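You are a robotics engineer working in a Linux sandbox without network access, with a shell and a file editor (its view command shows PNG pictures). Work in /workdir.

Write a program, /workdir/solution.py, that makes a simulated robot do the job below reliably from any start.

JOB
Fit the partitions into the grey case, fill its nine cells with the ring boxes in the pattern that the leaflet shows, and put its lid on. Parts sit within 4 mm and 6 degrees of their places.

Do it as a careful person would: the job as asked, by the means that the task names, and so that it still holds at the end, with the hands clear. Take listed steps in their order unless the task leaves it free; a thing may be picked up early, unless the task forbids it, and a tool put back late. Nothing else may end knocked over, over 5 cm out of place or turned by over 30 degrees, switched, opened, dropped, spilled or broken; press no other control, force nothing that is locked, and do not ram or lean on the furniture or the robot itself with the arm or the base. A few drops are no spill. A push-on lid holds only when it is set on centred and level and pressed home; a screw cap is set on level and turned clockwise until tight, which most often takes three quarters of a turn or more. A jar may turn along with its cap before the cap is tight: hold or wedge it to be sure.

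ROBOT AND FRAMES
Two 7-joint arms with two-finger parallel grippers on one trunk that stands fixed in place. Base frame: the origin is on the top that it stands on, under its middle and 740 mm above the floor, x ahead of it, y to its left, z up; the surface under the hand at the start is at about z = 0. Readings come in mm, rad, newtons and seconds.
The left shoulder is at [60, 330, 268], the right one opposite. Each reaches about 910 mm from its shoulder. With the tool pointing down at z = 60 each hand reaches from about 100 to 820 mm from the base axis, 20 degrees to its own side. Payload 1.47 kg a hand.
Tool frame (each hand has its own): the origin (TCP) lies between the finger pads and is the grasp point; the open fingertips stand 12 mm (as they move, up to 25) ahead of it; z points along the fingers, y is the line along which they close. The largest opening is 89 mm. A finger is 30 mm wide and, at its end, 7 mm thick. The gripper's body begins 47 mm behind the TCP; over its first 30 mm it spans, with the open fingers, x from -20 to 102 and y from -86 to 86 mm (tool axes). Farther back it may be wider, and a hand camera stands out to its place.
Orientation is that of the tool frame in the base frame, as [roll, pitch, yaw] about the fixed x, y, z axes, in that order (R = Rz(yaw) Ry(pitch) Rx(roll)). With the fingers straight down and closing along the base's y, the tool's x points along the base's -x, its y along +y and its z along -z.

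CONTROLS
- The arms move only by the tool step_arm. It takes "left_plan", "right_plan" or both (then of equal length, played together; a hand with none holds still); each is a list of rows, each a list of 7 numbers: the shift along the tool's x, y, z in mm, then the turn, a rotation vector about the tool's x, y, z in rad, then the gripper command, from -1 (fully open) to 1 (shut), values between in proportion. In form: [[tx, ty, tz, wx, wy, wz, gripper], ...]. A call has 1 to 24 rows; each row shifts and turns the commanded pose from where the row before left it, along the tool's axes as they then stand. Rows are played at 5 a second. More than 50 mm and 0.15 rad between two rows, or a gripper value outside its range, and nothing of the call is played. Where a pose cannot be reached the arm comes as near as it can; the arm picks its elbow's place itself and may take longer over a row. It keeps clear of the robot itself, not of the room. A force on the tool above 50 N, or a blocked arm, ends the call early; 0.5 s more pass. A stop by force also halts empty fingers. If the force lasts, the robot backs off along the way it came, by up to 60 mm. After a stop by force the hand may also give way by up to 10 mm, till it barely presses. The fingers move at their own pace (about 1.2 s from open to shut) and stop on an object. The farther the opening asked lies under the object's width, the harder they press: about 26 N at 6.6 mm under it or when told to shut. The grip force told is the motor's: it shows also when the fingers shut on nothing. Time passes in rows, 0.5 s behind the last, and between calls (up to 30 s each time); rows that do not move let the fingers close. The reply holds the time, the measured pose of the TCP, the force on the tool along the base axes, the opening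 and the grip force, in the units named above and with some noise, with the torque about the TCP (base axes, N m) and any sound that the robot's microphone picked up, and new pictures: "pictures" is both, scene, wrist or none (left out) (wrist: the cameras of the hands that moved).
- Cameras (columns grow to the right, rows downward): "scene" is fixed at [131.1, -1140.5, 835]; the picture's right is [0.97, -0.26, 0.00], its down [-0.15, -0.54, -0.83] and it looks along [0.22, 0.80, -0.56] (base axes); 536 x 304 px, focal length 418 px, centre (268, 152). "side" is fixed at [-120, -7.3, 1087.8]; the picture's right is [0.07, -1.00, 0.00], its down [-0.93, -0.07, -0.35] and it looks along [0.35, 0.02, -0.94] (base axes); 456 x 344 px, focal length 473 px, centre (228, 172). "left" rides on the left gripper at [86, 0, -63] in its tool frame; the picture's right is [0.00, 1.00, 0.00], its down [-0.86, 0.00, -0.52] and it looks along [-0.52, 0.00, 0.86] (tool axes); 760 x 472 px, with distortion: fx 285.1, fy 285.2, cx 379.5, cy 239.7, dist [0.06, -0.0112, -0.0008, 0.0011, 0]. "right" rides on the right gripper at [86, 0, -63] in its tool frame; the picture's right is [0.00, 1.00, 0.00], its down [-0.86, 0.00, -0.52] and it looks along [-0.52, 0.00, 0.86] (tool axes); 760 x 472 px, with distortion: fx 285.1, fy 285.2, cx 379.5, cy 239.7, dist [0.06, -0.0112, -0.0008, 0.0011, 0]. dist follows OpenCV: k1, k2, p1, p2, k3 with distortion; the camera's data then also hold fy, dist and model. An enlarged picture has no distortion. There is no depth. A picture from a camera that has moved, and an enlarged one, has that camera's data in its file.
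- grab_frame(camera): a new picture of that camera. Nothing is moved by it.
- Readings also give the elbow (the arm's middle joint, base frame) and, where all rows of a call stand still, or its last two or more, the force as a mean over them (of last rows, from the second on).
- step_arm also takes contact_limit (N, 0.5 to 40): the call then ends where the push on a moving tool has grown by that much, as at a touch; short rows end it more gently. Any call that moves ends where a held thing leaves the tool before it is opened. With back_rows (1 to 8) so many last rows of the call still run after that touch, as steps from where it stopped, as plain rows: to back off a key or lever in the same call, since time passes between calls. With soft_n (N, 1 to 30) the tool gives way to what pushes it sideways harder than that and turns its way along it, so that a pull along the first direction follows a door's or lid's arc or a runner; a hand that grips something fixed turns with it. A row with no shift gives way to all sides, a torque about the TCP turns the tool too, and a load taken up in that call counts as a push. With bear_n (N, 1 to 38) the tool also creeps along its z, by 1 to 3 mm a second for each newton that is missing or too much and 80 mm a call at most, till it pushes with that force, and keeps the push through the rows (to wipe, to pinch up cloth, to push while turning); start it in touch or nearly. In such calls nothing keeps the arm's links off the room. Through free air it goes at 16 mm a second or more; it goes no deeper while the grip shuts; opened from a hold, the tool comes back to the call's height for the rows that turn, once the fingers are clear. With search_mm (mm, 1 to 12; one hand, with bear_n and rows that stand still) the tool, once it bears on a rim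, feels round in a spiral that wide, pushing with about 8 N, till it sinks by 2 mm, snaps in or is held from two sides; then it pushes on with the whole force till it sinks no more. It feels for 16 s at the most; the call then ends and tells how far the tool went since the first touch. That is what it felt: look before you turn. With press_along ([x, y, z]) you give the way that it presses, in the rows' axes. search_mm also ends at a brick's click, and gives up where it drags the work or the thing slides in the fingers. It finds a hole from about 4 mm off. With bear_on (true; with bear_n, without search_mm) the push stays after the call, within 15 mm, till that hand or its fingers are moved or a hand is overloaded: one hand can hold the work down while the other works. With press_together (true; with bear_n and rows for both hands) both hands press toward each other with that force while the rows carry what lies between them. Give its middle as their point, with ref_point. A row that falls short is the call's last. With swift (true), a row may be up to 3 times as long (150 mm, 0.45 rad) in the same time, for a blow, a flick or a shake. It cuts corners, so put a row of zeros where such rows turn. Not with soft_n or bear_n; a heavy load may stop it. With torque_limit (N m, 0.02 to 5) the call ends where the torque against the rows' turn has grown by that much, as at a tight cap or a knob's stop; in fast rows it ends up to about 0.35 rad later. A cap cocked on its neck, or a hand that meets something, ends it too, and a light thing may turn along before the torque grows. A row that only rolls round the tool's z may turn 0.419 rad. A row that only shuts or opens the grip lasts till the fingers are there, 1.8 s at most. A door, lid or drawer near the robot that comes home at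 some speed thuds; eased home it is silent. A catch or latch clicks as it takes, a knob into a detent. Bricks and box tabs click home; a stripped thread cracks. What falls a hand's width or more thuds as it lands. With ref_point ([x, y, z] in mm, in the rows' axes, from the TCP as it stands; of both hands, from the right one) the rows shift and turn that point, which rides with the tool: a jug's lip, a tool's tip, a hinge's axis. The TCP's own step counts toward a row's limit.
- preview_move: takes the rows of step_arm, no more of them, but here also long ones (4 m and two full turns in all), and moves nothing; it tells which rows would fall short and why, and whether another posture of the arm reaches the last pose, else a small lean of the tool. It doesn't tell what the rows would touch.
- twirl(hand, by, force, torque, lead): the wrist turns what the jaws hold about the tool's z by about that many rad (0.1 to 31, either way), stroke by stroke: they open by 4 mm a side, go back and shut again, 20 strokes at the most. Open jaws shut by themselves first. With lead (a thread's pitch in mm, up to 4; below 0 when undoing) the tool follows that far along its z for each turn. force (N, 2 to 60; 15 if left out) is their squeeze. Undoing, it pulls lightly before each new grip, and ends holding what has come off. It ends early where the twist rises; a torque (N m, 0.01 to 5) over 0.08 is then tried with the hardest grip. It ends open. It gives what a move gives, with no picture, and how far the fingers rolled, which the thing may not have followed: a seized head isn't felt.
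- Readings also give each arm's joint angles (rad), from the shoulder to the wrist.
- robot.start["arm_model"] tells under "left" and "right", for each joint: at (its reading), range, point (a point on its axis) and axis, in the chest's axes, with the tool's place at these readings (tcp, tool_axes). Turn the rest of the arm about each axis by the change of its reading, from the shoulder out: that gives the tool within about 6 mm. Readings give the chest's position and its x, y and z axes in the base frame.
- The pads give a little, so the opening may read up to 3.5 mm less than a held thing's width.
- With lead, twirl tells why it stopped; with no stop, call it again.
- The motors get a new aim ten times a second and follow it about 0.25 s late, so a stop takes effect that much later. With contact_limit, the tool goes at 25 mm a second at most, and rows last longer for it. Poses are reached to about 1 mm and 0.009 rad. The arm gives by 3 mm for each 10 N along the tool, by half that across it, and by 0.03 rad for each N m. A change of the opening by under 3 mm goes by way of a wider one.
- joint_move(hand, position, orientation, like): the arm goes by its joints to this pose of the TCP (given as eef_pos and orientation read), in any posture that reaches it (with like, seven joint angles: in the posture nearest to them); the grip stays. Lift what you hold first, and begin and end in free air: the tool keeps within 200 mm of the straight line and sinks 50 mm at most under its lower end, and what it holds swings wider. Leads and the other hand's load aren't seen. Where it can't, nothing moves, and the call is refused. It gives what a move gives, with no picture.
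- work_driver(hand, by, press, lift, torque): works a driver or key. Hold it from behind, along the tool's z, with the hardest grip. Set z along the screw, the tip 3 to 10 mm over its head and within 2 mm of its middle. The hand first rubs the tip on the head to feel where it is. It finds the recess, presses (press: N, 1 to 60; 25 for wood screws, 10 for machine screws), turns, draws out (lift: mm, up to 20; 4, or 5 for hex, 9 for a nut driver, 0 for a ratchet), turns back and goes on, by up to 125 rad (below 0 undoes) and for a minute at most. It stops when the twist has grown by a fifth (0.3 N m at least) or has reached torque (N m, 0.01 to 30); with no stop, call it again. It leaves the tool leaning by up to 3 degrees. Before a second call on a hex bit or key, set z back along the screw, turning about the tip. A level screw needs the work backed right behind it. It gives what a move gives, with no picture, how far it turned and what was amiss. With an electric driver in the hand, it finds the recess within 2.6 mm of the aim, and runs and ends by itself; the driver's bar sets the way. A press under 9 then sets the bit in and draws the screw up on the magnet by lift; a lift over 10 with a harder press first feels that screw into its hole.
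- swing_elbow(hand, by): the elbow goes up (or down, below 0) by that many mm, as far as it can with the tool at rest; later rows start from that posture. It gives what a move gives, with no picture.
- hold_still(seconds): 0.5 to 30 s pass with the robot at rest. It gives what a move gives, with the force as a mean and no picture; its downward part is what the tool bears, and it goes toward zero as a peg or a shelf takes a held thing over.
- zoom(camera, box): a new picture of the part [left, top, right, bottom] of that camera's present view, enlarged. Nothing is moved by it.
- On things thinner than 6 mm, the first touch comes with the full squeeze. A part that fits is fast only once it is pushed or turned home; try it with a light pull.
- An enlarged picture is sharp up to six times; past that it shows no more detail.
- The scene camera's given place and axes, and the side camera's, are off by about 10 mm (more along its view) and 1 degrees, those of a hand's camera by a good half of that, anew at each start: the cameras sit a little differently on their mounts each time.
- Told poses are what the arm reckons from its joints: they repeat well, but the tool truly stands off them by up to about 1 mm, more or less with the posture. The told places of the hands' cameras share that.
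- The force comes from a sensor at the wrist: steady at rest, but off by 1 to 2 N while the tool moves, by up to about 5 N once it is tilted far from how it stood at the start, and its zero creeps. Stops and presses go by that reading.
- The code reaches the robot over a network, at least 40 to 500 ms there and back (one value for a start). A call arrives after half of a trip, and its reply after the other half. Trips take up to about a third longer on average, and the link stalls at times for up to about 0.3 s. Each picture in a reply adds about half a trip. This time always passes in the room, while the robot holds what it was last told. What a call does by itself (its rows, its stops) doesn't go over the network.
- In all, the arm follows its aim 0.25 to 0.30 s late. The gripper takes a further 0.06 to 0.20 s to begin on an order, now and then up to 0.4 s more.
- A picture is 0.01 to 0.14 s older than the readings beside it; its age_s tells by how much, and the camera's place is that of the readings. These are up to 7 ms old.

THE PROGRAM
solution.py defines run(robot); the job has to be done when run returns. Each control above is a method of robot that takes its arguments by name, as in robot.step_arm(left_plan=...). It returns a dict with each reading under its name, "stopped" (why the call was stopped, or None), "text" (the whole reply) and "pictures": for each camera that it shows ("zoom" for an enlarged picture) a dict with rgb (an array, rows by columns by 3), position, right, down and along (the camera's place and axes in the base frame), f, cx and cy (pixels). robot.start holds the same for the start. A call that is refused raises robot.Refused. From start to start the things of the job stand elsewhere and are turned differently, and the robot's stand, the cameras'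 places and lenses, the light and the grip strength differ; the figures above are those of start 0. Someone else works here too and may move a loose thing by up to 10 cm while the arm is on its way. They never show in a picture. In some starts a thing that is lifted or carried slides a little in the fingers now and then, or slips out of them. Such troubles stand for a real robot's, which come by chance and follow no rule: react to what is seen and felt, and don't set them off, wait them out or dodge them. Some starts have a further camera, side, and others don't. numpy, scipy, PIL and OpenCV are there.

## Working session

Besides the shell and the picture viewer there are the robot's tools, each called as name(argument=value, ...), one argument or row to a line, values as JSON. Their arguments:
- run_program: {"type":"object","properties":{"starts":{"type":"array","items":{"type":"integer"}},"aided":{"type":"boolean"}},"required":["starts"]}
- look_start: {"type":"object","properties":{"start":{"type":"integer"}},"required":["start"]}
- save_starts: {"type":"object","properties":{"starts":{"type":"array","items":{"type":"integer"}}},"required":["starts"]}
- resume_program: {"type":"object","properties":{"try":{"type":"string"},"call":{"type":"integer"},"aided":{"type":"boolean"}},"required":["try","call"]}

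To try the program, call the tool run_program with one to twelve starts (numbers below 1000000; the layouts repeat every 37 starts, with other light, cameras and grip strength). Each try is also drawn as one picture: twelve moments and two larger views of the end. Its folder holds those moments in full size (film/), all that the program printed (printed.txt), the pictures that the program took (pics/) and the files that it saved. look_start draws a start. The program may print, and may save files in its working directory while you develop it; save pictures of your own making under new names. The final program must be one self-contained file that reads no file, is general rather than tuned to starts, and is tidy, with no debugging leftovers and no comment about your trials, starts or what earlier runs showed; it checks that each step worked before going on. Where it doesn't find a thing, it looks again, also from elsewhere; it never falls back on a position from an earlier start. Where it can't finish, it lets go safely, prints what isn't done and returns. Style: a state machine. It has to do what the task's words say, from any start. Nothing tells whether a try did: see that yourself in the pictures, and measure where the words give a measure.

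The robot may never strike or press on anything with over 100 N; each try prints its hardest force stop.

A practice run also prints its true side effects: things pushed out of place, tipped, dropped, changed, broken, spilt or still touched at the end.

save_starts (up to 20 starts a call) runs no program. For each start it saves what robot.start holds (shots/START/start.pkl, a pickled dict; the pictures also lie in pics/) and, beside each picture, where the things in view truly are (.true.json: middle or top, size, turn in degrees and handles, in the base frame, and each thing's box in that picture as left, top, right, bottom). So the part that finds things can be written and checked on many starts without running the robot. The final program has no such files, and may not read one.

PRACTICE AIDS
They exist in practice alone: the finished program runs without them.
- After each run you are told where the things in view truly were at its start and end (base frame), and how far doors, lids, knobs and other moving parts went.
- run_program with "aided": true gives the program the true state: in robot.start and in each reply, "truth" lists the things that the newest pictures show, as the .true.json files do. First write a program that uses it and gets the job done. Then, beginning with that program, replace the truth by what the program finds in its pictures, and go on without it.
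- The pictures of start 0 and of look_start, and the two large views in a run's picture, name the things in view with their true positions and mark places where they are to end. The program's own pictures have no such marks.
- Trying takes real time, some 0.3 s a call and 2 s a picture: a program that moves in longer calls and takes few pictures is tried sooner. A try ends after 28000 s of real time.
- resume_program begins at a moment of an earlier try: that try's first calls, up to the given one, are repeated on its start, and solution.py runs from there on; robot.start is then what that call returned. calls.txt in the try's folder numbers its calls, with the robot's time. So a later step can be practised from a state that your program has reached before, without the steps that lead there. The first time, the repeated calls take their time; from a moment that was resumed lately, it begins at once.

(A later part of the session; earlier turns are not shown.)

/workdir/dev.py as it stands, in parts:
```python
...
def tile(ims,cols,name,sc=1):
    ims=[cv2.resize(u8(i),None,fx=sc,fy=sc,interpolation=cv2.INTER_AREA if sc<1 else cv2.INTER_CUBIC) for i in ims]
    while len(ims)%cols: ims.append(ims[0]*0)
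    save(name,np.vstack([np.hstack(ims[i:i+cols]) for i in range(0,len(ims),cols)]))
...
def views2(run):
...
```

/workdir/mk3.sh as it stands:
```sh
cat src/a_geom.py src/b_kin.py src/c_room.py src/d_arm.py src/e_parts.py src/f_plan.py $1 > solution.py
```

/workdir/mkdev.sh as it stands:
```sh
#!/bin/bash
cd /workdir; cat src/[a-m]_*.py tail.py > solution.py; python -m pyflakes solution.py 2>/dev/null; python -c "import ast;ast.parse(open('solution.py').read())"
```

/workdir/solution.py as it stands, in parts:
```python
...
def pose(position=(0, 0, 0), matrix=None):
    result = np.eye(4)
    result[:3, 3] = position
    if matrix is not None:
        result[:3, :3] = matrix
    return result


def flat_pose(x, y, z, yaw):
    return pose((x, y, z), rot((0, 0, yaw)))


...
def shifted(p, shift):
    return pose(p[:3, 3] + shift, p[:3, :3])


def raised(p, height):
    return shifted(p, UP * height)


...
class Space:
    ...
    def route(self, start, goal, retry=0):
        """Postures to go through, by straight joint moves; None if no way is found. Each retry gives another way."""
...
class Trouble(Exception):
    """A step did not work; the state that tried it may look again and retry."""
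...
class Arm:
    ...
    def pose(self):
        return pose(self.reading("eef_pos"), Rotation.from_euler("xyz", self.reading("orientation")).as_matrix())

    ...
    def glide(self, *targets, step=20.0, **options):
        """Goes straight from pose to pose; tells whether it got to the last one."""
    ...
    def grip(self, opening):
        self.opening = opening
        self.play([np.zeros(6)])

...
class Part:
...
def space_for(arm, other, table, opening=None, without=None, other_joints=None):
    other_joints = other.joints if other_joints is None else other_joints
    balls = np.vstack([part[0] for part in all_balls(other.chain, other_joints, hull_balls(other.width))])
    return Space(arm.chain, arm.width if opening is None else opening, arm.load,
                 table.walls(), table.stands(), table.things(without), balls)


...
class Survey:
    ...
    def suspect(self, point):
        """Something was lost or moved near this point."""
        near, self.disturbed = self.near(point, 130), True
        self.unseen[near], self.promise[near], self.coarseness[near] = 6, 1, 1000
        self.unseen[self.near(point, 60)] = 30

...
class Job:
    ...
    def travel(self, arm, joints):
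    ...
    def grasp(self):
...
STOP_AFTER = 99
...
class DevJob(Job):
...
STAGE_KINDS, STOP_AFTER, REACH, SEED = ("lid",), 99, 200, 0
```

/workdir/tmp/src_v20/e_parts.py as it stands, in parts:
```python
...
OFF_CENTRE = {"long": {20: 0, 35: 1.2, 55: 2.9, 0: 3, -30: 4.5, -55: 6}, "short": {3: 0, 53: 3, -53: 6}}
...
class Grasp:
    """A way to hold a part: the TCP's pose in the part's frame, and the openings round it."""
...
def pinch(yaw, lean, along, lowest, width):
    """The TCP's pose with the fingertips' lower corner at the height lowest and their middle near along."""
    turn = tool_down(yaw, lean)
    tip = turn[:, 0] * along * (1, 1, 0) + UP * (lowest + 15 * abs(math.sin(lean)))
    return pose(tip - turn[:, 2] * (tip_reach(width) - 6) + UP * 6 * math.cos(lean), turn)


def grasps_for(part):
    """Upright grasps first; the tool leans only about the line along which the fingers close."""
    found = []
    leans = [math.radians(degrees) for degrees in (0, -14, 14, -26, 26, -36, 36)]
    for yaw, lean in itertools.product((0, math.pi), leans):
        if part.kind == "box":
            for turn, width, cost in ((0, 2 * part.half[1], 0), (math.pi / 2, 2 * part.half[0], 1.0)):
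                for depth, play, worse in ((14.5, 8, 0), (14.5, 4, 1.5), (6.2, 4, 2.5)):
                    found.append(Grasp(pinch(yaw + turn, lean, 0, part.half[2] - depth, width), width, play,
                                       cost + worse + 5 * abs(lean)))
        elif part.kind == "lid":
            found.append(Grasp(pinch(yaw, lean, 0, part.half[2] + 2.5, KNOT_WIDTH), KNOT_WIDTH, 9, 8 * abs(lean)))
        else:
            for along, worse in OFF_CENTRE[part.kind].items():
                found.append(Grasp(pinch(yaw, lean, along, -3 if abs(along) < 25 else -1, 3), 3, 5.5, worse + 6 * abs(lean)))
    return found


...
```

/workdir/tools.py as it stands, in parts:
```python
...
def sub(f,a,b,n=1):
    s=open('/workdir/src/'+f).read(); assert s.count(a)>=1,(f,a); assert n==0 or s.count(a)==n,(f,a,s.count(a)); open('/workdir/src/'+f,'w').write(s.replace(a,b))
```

```bash
cd /workdir && grep -n "grasp:\|search:" runs/042_start34/log.txt; sed -n 95,215p runs/042_start34/log.txt | cut -c1-230
```

```text
114:grasp: the short partition is not between the fingers
141:grasp: the short partition is not between the fingers
243:search: no way was found for the right arm
270:search: no way was found for the left arm
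    case ok True moved [-0.4  0.9] -0.01 err [-1.1  0.9] -0.01
[108s #47] set_partition
    #49 stopped step_arm: stopped in row 8 (left hand): the force on the tool changed by as much as was asked; the commanded pose now lies on the row's line, as far along as the tool got pos [336.  -42.3  61.6] F [ 0.2  0.8 -0.1] 
    #50 stopped step_arm: stopped in row 11 (left hand): the force on the tool changed by as much as was asked; the commanded pose now lies on the row's line, as far along as the tool got pos [336.6 -40.1  37.9] F [ 0.  -0.1  0.4]
    lowered: gap 2.1 F [ 0.  -0.1  0.4] T [1. 3. 1.]
[115s #50] release
[118s #52] verify
    pic 14 call 54 tool [395.9 -41.2  98.1]
    case ok True moved [ 0.1 -0.8] 0.04 err [-1.   0.1] 0.02
    in_place True: [ 0.1 -0.1  1.1] yaw -0.2 tilt 0.4
[119s #54] choose
    -> short partition at (0, 34) in the case: left cost 1.9 from [ 296.6 -314.8   17. ] yaw -90.0 tilt 0.0 grasp [ 3.  -0.  21.7] w 3 open 14.0 tilt 0
[119s #54] approach
    pic 15 call 58 tool [ 295.9 -317.9  114.1]
    measure short partition: [ 296.4 -315.    17. ] yaw -89.6 tilt 0.0 err [-0.6 -0.   0. ] yaw 0.4
    saw 0, known 11
[124s #58] reach
[128s #59] grasp
    #61 stopped step_arm: stopped in row 7 (left hand): the held thing left the tool; the commanded pose is now the measured one pos [ 296.5 -318.6   88.9] F [0.1 0.  0.3] w 0.0
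grasp: the short partition is not between the fingers
[132s #61] recover
[135s #63] choose
[135s #63] search
    pic 16 call 65 tool [ 291.6 -309.3  241.2]
    saw 1, known 10
      lid [ 535.2 -371.4   14. ] err [ 1.2 -0.4  0. ] yaw -0.5
[138s #65] examine
    pic 17 call 67 tool [ 295.4 -235.5  206.5]
    pic 18 call 69 tool [ 302.1 -318.4  180.2]
    pic 19 call 71 tool [ 300.8 -322.7  180.8]
    saw 0, known 10
    saw 2, known 10
    saw 1, known 10
    saw 0, known 10
    sighting [ 301.8 -320.5    0. ] yaw 90.0 tilt 0.0
    last part short partition [ 296.  -314.5   19.5] yaw 90.0 tilt 0.7 err [-1.   0.5  2.5] yaw 0.0 [([297.0, -315.0, 17.0], 0), ([331.0, -315.0, 17.0], 0)]
    cpu 4.1
[149s #71] choose
    -> short partition at (0, 34) in the case: left cost 1.9 from [ 296.  -314.5   19.5] yaw 90.0 tilt 0.7 grasp [-3.   0.  21.7] w 3 open 14.0 tilt 0
[149s #71] approach
    pic 20 call 74 tool [ 295.4 -317.6  116.5]
    measure short partition: [ 296.1 -315.4   19.4] yaw 90.1 tilt 0.7 err [-0.9 -0.4  2.4] yaw 0.1
    saw 0, known 11
[157s #74] reach
[161s #75] grasp
    #77 stopped step_arm: stopped in row 7 (left hand): the held thing left the tool; the commanded pose is now the measured one pos [ 296.2 -318.1   87.8] F [ 0.1 -0.2  0.3] w 0.0
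grasp: the short partition is not between the fingers
[165s #77] recover
[168s #79] choose
[168s #79] search
    pic 21 call 81 tool [ 291.7 -308.5  240.8]
    saw 1, known 10
      lid [ 535.4 -371.5   14. ] err [ 1.4 -0.5  0. ] yaw -0.5
[171s #81] examine
    pic 22 call 83 tool [ 305.5 -236.4  206.6]
    pic 23 call 85 tool [ 311.7 -319.3  180. ]
    pic 24 call 87 tool [ 311.5 -324.2  180.9]
    saw 0, known 10
    saw 2, known 10
    saw 1, known 10
    saw 0, known 10
    sighting [ 312.1 -321.7    0. ] yaw 90.0 tilt 0.0
    last part short partition [ 306.5 -315.2   19.2] yaw 89.9 tilt 87.3 err [-0.5  0.8  2.2] yaw -0.1 [([307.0, -316.0, 17.0], 90), ([331.0, -315.0, 17.0], 0)]
    cpu 4.4
[182s #87] choose
[182s #87] search
    pic 25 call 91 tool [ 11.3  33.1 240. ]
    saw 1, known 11
      green ring box [110.1  78.4  20. ] err [ 0.1 -0.6  0. ] yaw 0.3
[192s #91] choose
[192s #91] search
    #92 CLOSE joint_move left wall 41 leaflet 502 deviation 21 q [ 2.25 -0.64 -0.34  2.16 -0.2   1.59  1.96]
    #93 CLOSE joint_move left wall 36 leaflet 371 deviation 41 q [ 2.57 -1.13 -0.41  2.46 -0.43  1.95  1.04]
    #94 CLOSE joint_move left wall 45 leaflet 438 deviation 22 q [ 2.63 -0.95  0.07  2.44  0.15  1.94  0.34]
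    #95 CLOSE joint_move left wall 40 leaflet 427 deviation 22 q [ 2.63 -1.    0.08  2.63  0.16  1.79  0.33]
    pic 26 call 96 tool [-76.7 307.2 268.8]
    saw 1, known 12
      blue ring box [218.  111.8  20. ] err [ 2.  -1.2  0. ] yaw -0.3
[200s #96] choose
[200s #96] search
    pic 27 call 103 tool [217.7 394.5 240.2]
    saw 2, known 14
      red ring box [279.8 424.3  20. ] err [-1.2 -0.7  0. ] yaw 0.4
      cream ring box [263.8 316.8  20. ] err [-1.2 -0.2  0. ] yaw -0.0
[212s #103] choose
[212s #103] search
    pic 28 call 105 tool [578.7 371.6 239.9]
    saw 2, known 14
      red ring box [279.6 424.7  20. ] err [-1.4 -0.3  0. ] yaw 0.3
      red ring box [405.3 359.4  20. ] err [-0.7  0.4  0. ] yaw -0.3
[216s #105] choose
[216s #105] search
    #107 CLOSE joint_move left wall 149 leaflet 430 deviation 22 q [ 0.96 -0.03  0.2   2.    0.6   1.04  1.68]
    pic 29 call 108 tool [ 169.8 -177.4  295.3]
    saw 0, known 14
[224s #108] choose
[224s #108] search
    pic 30 call 112 tool [ 647.5 -336.5  240.7]
    saw 1, known 14
      lid [ 534.2 -372.2   14. ] err [ 0.2 -1.2  0. ] yaw -0.4
[237s #112] choose
[237s #112] search
    pic 31 call 117 tool [  -7.3 -528.4  241.2]
    saw 0, known 14
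[246s #117] choose
[246s #117] search
    pic 32 call 123 tool [229.1 370.3 295.7]
    saw 0, known 14
[258s #123] choose
[258s #123] search
    pic 33 call 126 tool [ 247.  -327.   240.3]
    saw 0, known 14
[264s #126] choose
[264s #126] search
    pic 34 call 129 tool [164.2 226.3 268.7]
    saw 2, known 14
      red ring box [280.2 423.8  20. ] err [-0.8 -1.2  0. ] yaw 0.5
      cream ring box [264.2 316.4  20. ] err [-0.8 -0.6  0. ] yaw -0.1
[269s #129] choose
[269s #129] search
    pic 35 call 134 tool [ 337.8 -536.7  241.6]
```

```bash
cd /workdir && python - <<'EOF'
from dev import *
L=views2('042_start34')
tile([L[i]['view']().rgb*1.2 for i in (20,21,22,23)],2,'h.png')
EOF
grep -h "left the tool" runs/0[34]*/log.txt | cut -c1-200 | sed 's/the held thing left the tool; the commanded pose is now the measured one//' | head -50; sed -n 58,64p runs/042_start34/calls.txt | cut -c1-300
```

```text
    #78 stopped step_arm: stopped in row 6 (left hand):  pos [ 332.1 -118.4   84.1] F [ 0.4  0.1 -0.2] w 0.0
    #134 stopped step_arm: stopped in row 5 (right hand):  pos [285.9 -89.7  80.5] F [ 0.1 -0.3 -0.3] w 0.0
    #59 stopped step_arm: stopped in row 7 (left hand):  pos [ 295.  -317.7  101.4] F [0.1 0.3 0.2] w 0.0
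    #78 stopped step_arm: stopped in row 4 (left hand):  pos [ 246.6 -316.3   65.7] F [ 0.  -0.2  0.5] w 0.0
    #166 stopped step_arm: stopped in row 7 (right hand):  pos [192.  244.  110.7] F [-0.5 -0.8  0.8] w 0.0
    #386 stopped step_arm: stopped in row 5 (right hand):  pos [133.7  81.9  85.7] F [-1.4  0.3  0.2] w 0.0
    #25 stopped step_arm: stopped in row 7 (left hand):  pos [ 229.4 -136.    88.8] F [ 0.  -0.1  0.4] w 0.0
    #832 stopped joint_move: stopped (left hand):  pos [367.  204.2 105. ] F [-0.1  0.2  0.1] w 0.0
    #481 stopped joint_move: stopped (left hand):  pos [331.7 -42.4 152.2] F [-4.5 -3.8 -0.7] w 0.0
    #147 stopped step_arm: stopped in row 7 (left hand):  pos [624.7 402.4 104.6] F [0.  0.2 0.2] w 0.0
    #204 stopped step_arm: stopped in row 6 (right hand):  pos [231.6 167.6  92.8] F [-0.5  0.2  0.4] w 0.0
    #77 stopped joint_move: stopped (left hand):  pos [368.1   0.1  88.3] F [ 0.7  0.1 -0.4] w 0.0
    #61 stopped step_arm: stopped in row 7 (left hand):  pos [ 296.5 -318.6   88.9] F [0.1 0.  0.3] w 0.0
    #77 stopped step_arm: stopped in row 7 (left hand):  pos [ 296.2 -318.1   87.8] F [ 0.1 -0.2  0.3] w 0.0
58 124.5 s grab_frame
59 128.5 s step_arm
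60 129.5 s step_arm
61 132.4 s step_arm
62 133.6 s step_arm
63 134.8 s step_arm
64 138.2 s joint_move
```

View /workdir/tmp/h.png

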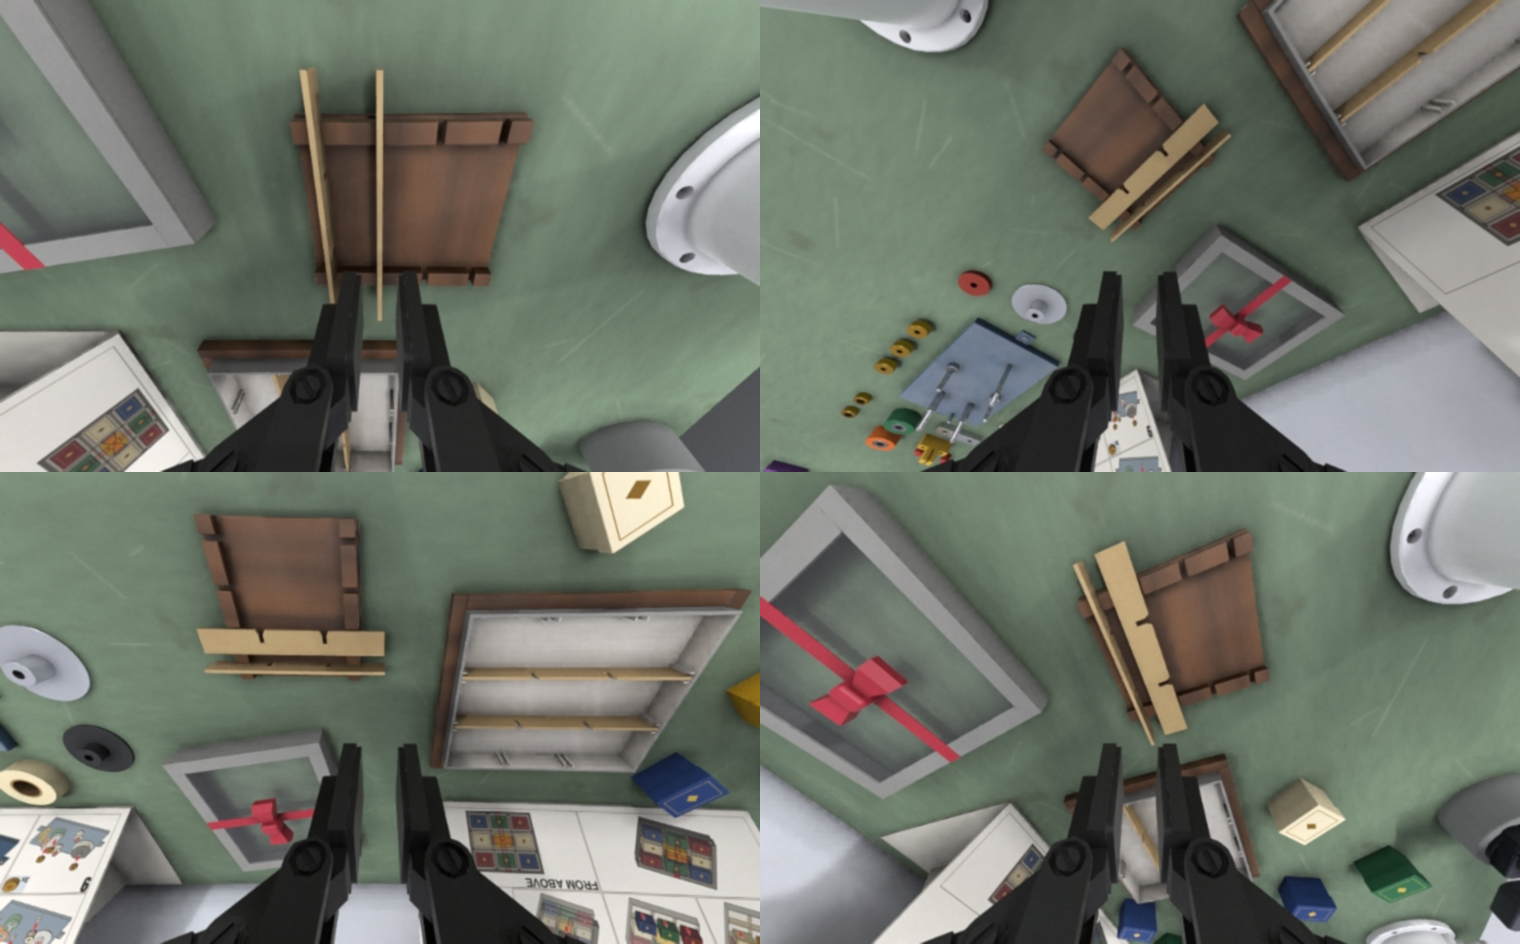

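```bash
cd /workdir && python - <<'EOF'
from tools import sub
sub('e_parts.py','''            for along, worse in OFF_CENTRE[part.kind].items():
                found.append(Grasp(pinch(yaw, lean, along, -3 if abs(along) < 25 else -1, 3), 3, 5.5, worse + 6 * abs(lean)))
''','''            for along, worse in OFF_CENTRE[part.kind].items():
                for depth, play, cost in ((14 if abs(along) < 25 else 12, 5.5, 0), (12, 3, 4), (5.5, 5.5, 5)):
                    found.append(Grasp(pinch(yaw, lean, along, part.half[2] - depth, 3), 3, play, cost + worse + 6 * abs(lean)))
''')
EOF
cat mkresume.py; cat src/c_room.py | head -90
```

```text
"""python mkresume.py RUN PICINDEX SEATS_DONE x y stop : dev build that goes on from a resumed moment"""
from dev import *
import subprocess
run,idx,done=sys.argv[1],int(sys.argv[2]),int(sys.argv[3]); spot=[float(sys.argv[4]),float(sys.argv[5]),0]; stop=int(sys.argv[6])
L=pickle.load(open(f'runs/{run}/log2.pkl','rb'))
cal={r['arm']:(r['mount_error'].tolist(),r['gains'].tolist()) for r in L[:idx+1]}
for h in cal: cal[h]=([r for r in L if r['arm']==h][-1]['mount_error'].tolist(),cal[h][1])
import re
line=[l for l in open(f'runs/{run}/log.txt') if 'leaflet' in l and 'reach' in l][-1]
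nums=lambda s:[float(x) for x in re.findall(r'-?\d+\.?\d*',s)]
lf=nums(line.split('leaflet')[1].split('tilt')[0]); reach=nums(line.split('reach')[1].split(']')[0])
subprocess.run('./mkdev.sh')
open('solution.py','a').write(f'''

def resumed(self):
    self.now = "resumed"
    self.table.set_case(np.array({L[idx]['case'].tolist()}))
    self.table.leaflet, self.table.reach = flat_pose({lf[0]}, {lf[1]}, 0, math.radians({lf[3]})), np.array({reach})
    self.survey = Survey(self.table)
    for arm in self.arms:
        error, gains = {cal}[arm.name]
        arm.mount_error, arm.gains, arm.calibrated, arm.case = np.array(error), np.array(gains, np.float32), True, self.table.case
        arm.choose_parking(self.table.walls())
        arm.opening = arm.width
    for seat in self.table.seats[:{done}]:
        seat.part = Part(seat.kind, self.table.case @ seat.local, seat.colour)
        self.table.parts.append(seat.part)
    self.table.fence = self.table.case[1, 3] - 480
    self.arms.sort(key=lambda arm: arm.pose[2, 3])
    self.survey.suspect(np.array({spot}))
    return self.choose


DevJob.find_case = resumed
STOP_AFTER = {stop}
''')

# ---------------------------------------------------------------- clearance

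MAX_OPENING = 88.8
# link, joint that it is measured from (shoulder, elbow, wrist), x, y, z, radius; the left arm is the mirror image
ARM_BALLS = np.array([
    (0, 0, 0, 0, -262, 62), (0, 0, 0, 0, -200, 48), (0, 0, 0, 0, -150, 48), (0, 0, 0, 0, -100, 48),
    (0, 0, 0, 0, -50, 48), (0, 0, 0, 0, 0, 52), (1, 0, 0, 70, 0, 54), (1, 0, 0, 65, 95, 54), (1, 0, 0, 0, 110, 50),
    (1, 0, 0, 0, 180, 48), (2, 1, -52, 0, -50, 48), (2, 1, 0, 0, 0, 52), (3, 1, 0, -70, 0, 52),
    (3, 1, -72, -65, 65, 52), (3, 1, -77, 0, 75, 50), (3, 1, -77, 0, 160, 45), (4, 2, 0, -20, -130, 40),
    (4, 2, 0, -55, -75, 38), (4, 2, 0, -62, 0, 44), (5, 2, 0, 0, 0, 52), (5, 2, -76, 0, -15, 44),
    (5, 2, -76, 0, 35, 42), (5, 2, -76, 0, 85, 42)], float)
FOOT, FAR_LINKS = slice(0, 7), slice(16, None)
POST_BALLS = np.array([(0, 0, 25, 52), (25, 0, 90, 38), (-45, 0, 90, 48), (-120, 0, 810, 80)]
                      + [(*p, 32) for p in line_points((-40, 0, 130), (-150, 0, 720), 50)], float)


def tip_reach(opening):
    """How far the fingertips stand ahead of the TCP."""
    return float(np.interp(opening, (0, 22, 40, 53, 67, 89), (24.6, 25.0, 24.0, 22.3, 19.4, 14.5)))


def tool_balls(opening):
    """Fingers, gripper and camera as balls (x, y, z, radius) in the tool frame."""
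    y, z = opening / 2, tip_reach(opening)
    finger = [(x, y + dy, z - dz, 1) for x in (-14, -5, 5, 14) for dy, dz in ((1, 1), (6, 1), (1, 11), (13, 8.7))]
    finger += [(x, y + 7, z - dz, 7) for x in (-8, 8) for dz in (24, 36)]
    finger += [(0, y + 11, z - 46, 14), (0, y + 26, z - 61, 17), (0, y / 2 + 30, -75, 20), (0, 18, -105, 36)]
    finger = np.array(finger, float)
    rest = [(0, 0, -140, 42), (86, 0, -71, 25), (70, 0, -105, 18), (48, 0, -130, 18)]
    return np.vstack([finger, finger * (1, -1, 1, 1), rest])


def hull_balls(opening):
    """The rougher shape by which the robot keeps the tool clear of itself."""
    side = np.array([(0, opening / 2, 12, 18), (0, opening / 2 + 6, -20, 20), (0, 62, -58, 26), (0, 42, -100, 40)], float)
    return np.vstack([side, side * (1, -1, 1, 1), [(0, 0, -140, 44), (86, 0, -71, 28), (55, 0, -115, 25)]])


def moved_balls(p, balls):
    return np.column_stack([apply(p, balls[:, :3]), balls[:, 3]])


def block_balls(half):
    """Points over the faces of a block, as balls of no size."""
    grid = np.array(list(itertools.product(*(np.linspace(-h, h, 2 + int(h / 16)) for h in half))))
    return np.column_stack([grid, np.zeros(len(grid))])


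def ball_gap(balls, others):
    """Least gap between each set of balls in a stack and the other balls."""
    a, b = balls[..., :3], others[..., :3]
    square = (a * a).sum(-1)[..., :, None] + (b * b).sum(-1)[..., None, :] - 2 * a @ np.swapaxes(b, -1, -2)
    return ((np.sqrt(np.abs(square)) - others[..., None, :, 3]).min(-1) - balls[..., 3]).min(-1)


def block_gap(balls, blocks):
    """Least gap between each set of balls in a stack and the blocks, given as (pose, half sizes)."""
    least = np.full(balls.shape[:-2], 1000.0)
    flat = balls.reshape(-1, 4).T.copy()
    for place, half in blocks:
        outside = np.abs(place[:3, :3].T @ (flat[:3] - place[:3, 3:])) - half[:, None]
        distance = np.sqrt((np.maximum(outside, 0) ** 2).sum(0)) + np.minimum(outside.max(0), 0)
        least = np.minimum(least, (distance - flat[3]).reshape(balls.shape[:-1]).min(-1))
    return least


def arm_balls(chain, joints):
    """The balls of the links and the poses of the tool for a stack of postures."""
    links, elbow, wrist, tcp = chain.forward(joints)
    origins = np.stack([np.broadcast_to(chain.shoulder, elbow.shape), elbow, wrist], 1)
    local = ARM_BALLS[:, 2:5] * (1, chain.sign[0], 1)
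    centres = origins[:, ARM_BALLS[:, 1].astype(int)] + np.einsum(
        "nkij,kj->nki", links[:, ARM_BALLS[:, 0].astype(int)], local)
    radii = np.broadcast_to(ARM_BALLS[:, 5:], centres.shape[:2] + (1,))
    return np.concatenate([centres, radii], 2), links[:, 6] @ chain.mount, tcp


def all_balls(chain, joints, tool):
    """The balls of the links and those of the tool for a stack of postures."""
    links, turn, tcp = arm_balls(chain, joints)
    centres = tcp[:, None] + tool[:, :3] @ turn.transpose(0, 2, 1)
    return links, np.concatenate([centres, np.broadcast_to(tool[:, 3:], centres.shape[:2] + (1,))], 2)


class Space:
    """The room that one arm has: walls, the rest of the robot, leaflet stands and low things."""

    # from the walls, the table top, the post, the arms; links and tool from the stands; tool from low things
    MARGINS = np.array([32.0, 130.0, 5.0, 26.0, 25.0, 25.0, 10.0])
```

```bash
cd /workdir && python mkresume.py 042_start34 24 2 307 -316 4 && python - <<'EOF'
s=open('/workdir/solution.py').read()
s=s.replace("    self.survey.suspect(np.array([307.0","    self.table.parts.append(Part('short', flat_pose(330.5, -315, 17, math.pi / 2)))\n    self.survey.suspect(np.array([307.0")
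open('/workdir/solution.py','w').write(s)
EOF
tail -8 solution.py
```

```text
    self.arms.sort(key=lambda arm: arm.pose[2, 3])
    self.table.parts.append(Part('short', flat_pose(330.5, -315, 17, math.pi / 2)))
    self.survey.suspect(np.array([307.0, -316.0, 0]))
    return self.choose


DevJob.find_case = resumed
STOP_AFTER = 4
```

resume_program(
  try="042_start34",
  call=81,
  aided=true,
)

```text
start 34: the program ran to its end; ended at 275 s after 53 calls; force stops 0; side effects: none; picture: runs/043_start34/film.png
truly, at the start (base frame, mm): long partition middle [229.0, -315.0, 17.0], turned -90.0 degrees; short partition middle [297.0, -315.0, 17.0], turned -90.0 degrees; long partition middle [263.0, -315.0, 17.0], turned -90.0 degrees; short partition middle [331.0, -315.0, 17.0], turned -90.0 degrees; red ring box middle [281.0, 425.0, 20.0], turned 163.0 degrees; green ring box middle [460.0, 236.0, 20.0], turned -138.0 degrees; blue ring box middle [216.0, 113.0, 20.0], turned -23.0 degrees; cream ring box middle [265.0, 317.0, 20.0], turned -60.0 degrees; yellow ring box middle [365.0, 137.0, 20.0], turned -133.0 degrees; cream ring box middle [204.0, -81.0, 20.0], turned -142.0 degrees; blue ring box middle [472.0, 101.0, 20.0], turned -37.0 degrees; green ring box middle [110.0, 79.0, 20.0], turned 33.0 degrees; red ring box middle [406.0, 359.0, 20.0], turned 30.0 degrees; window lid middle [534.0, -371.0, 24.0], turned -169.0 degrees; trade case middle [365.0, -60.0, 13.0], turned -90.0 degrees; case leaflet middle [626.0, 18.0, 133.0], turned -90.0 degrees
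truly, at the end (base frame, mm): long partition middle [337.0, -61.0, 14.0], turned -90.0 degrees; short partition middle [364.0, -95.0, 14.0], turned 0.0 degrees; long partition middle [392.0, -61.0, 14.0], turned -90.0 degrees; short partition middle [364.0, -27.0, 14.0], turned 0.0 degrees; red ring box middle [281.0, 425.0, 20.0], turned 163.0 degrees; green ring box middle [460.0, 236.0, 20.0], turned -138.0 degrees; blue ring box middle [216.0, 113.0, 20.0], turned -23.0 degrees; cream ring box middle [265.0, 317.0, 20.0], turned -60.0 degrees; yellow ring box middle [365.0, 137.0, 20.0], turned -133.0 degrees; cream ring box middle [204.0, -81.0, 20.0], turned -142.0 degrees; blue ring box middle [472.0, 101.0, 20.0], turned -37.0 degrees; green ring box middle [110.0, 79.0, 20.0], turned 33.0 degrees; red ring box middle [406.0, 359.0, 20.0], turned 30.0 degrees; window lid middle [534.0, -371.0, 24.0], turned -169.0 degrees; trade case middle [365.0, -60.0, 13.0], turned -90.0 degrees; case leaflet middle [626.0, 18.0, 133.0], turned -90.0 degrees
Not done: blue ring box at (56, 68) in the case; green ring box at (56, 0) in the case; red ring box at (56, -68) in the case; cream ring box at (0, 6
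END t 275 calls 51 pics 10 cpu 10
```

```bash
cd /workdir && grep -E "\->|onward|^[a-z]" runs/043_start34/log.txt | cut -c1-200; cat > stage2.py <<'EOF'


# ---- practice scenes: let parts fall straight out of the fingers, after the lift or on the way
def staged_carry(self, plain=DevJob.carry):
    arm, part = self.arm, self.transfer.part
    if not hasattr(self, "dice"):
        self.dice, self.staged = np.random.default_rng(int(self.robot.start["pictures"]["left"]["rgb"].sum()) + SEED), []
    d = self.dice
    if part.kind not in STAGE_KINDS or self.staged.count(self.seat) >= REPEAT or self.transfer.onward or self.transfer.aside or d.random() > CHANCE:
        return plain(self)
    self.staged.append(self.seat)
    fraction = 0 if d.random() < 0.35 else d.uniform(0.05, 1)
    if fraction:
        space = space_for(arm, self.arms[1], self.table, without=part)
        way = [arm.joints] + (space.route(arm.joints, self.transfer.over_goal, 0) or [])
        at = fraction * (len(way) - 1)
        if len(way) > 1:
            i = min(int(at), len(way) - 2)
            self.travel(arm, way[i] + (at - i) * (way[i + 1] - way[i]))
    else:
        arm.glide(shifted(arm.aim, d.normal(0, 1.5, 3)), step=10)
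    arm.grip(self.transfer.grasp.width + 8)
    self.robot.hold_still(seconds=1.0)
    arm.glide(raised(arm.aim, 10))
    arm.grip(0)
    print("    STAGED fall of", part, fraction, arm.pose[:3, 3])
    raise Trouble("staged")


DevJob.carry = staged_carry
EOF
cat > mkstage2.sh <<'EOF'
#!/bin/bash
# mkstage2.sh KINDS STOP CHANCE REPEAT SEED
cd /workdir; ./mkdev.sh; cat stage2.py >> solution.py; echo "STAGE_KINDS, STOP_AFTER, CHANCE, REPEAT, SEED = $1, $2, $3, $4, $5" >> solution.py
EOF
chmod +x mkstage2.sh; ./mkstage2.sh '("long","short")' 4 1 1 0
```

```text
    -> short partition at (0, 34) in the case: left cost 3.1 from [ 330.5 -315.    17. ] yaw 90.0 tilt 0.0 grasp [-3.   0.  21.7] w 3 open 14.0 tilt 0
    -> short partition at (0, -34) in the case: right cost 6.3 from [ 306.5 -315.    18.7] yaw 89.8 tilt 88.4 grasp [67.5 24.2  0.7] w 22.0 open 32.0 tilt 88
       onward left meeting [330.   0. 170.] yaw -139.9 tilt 0.0 grasp [-3.   0.  21.7] tilt 0
```

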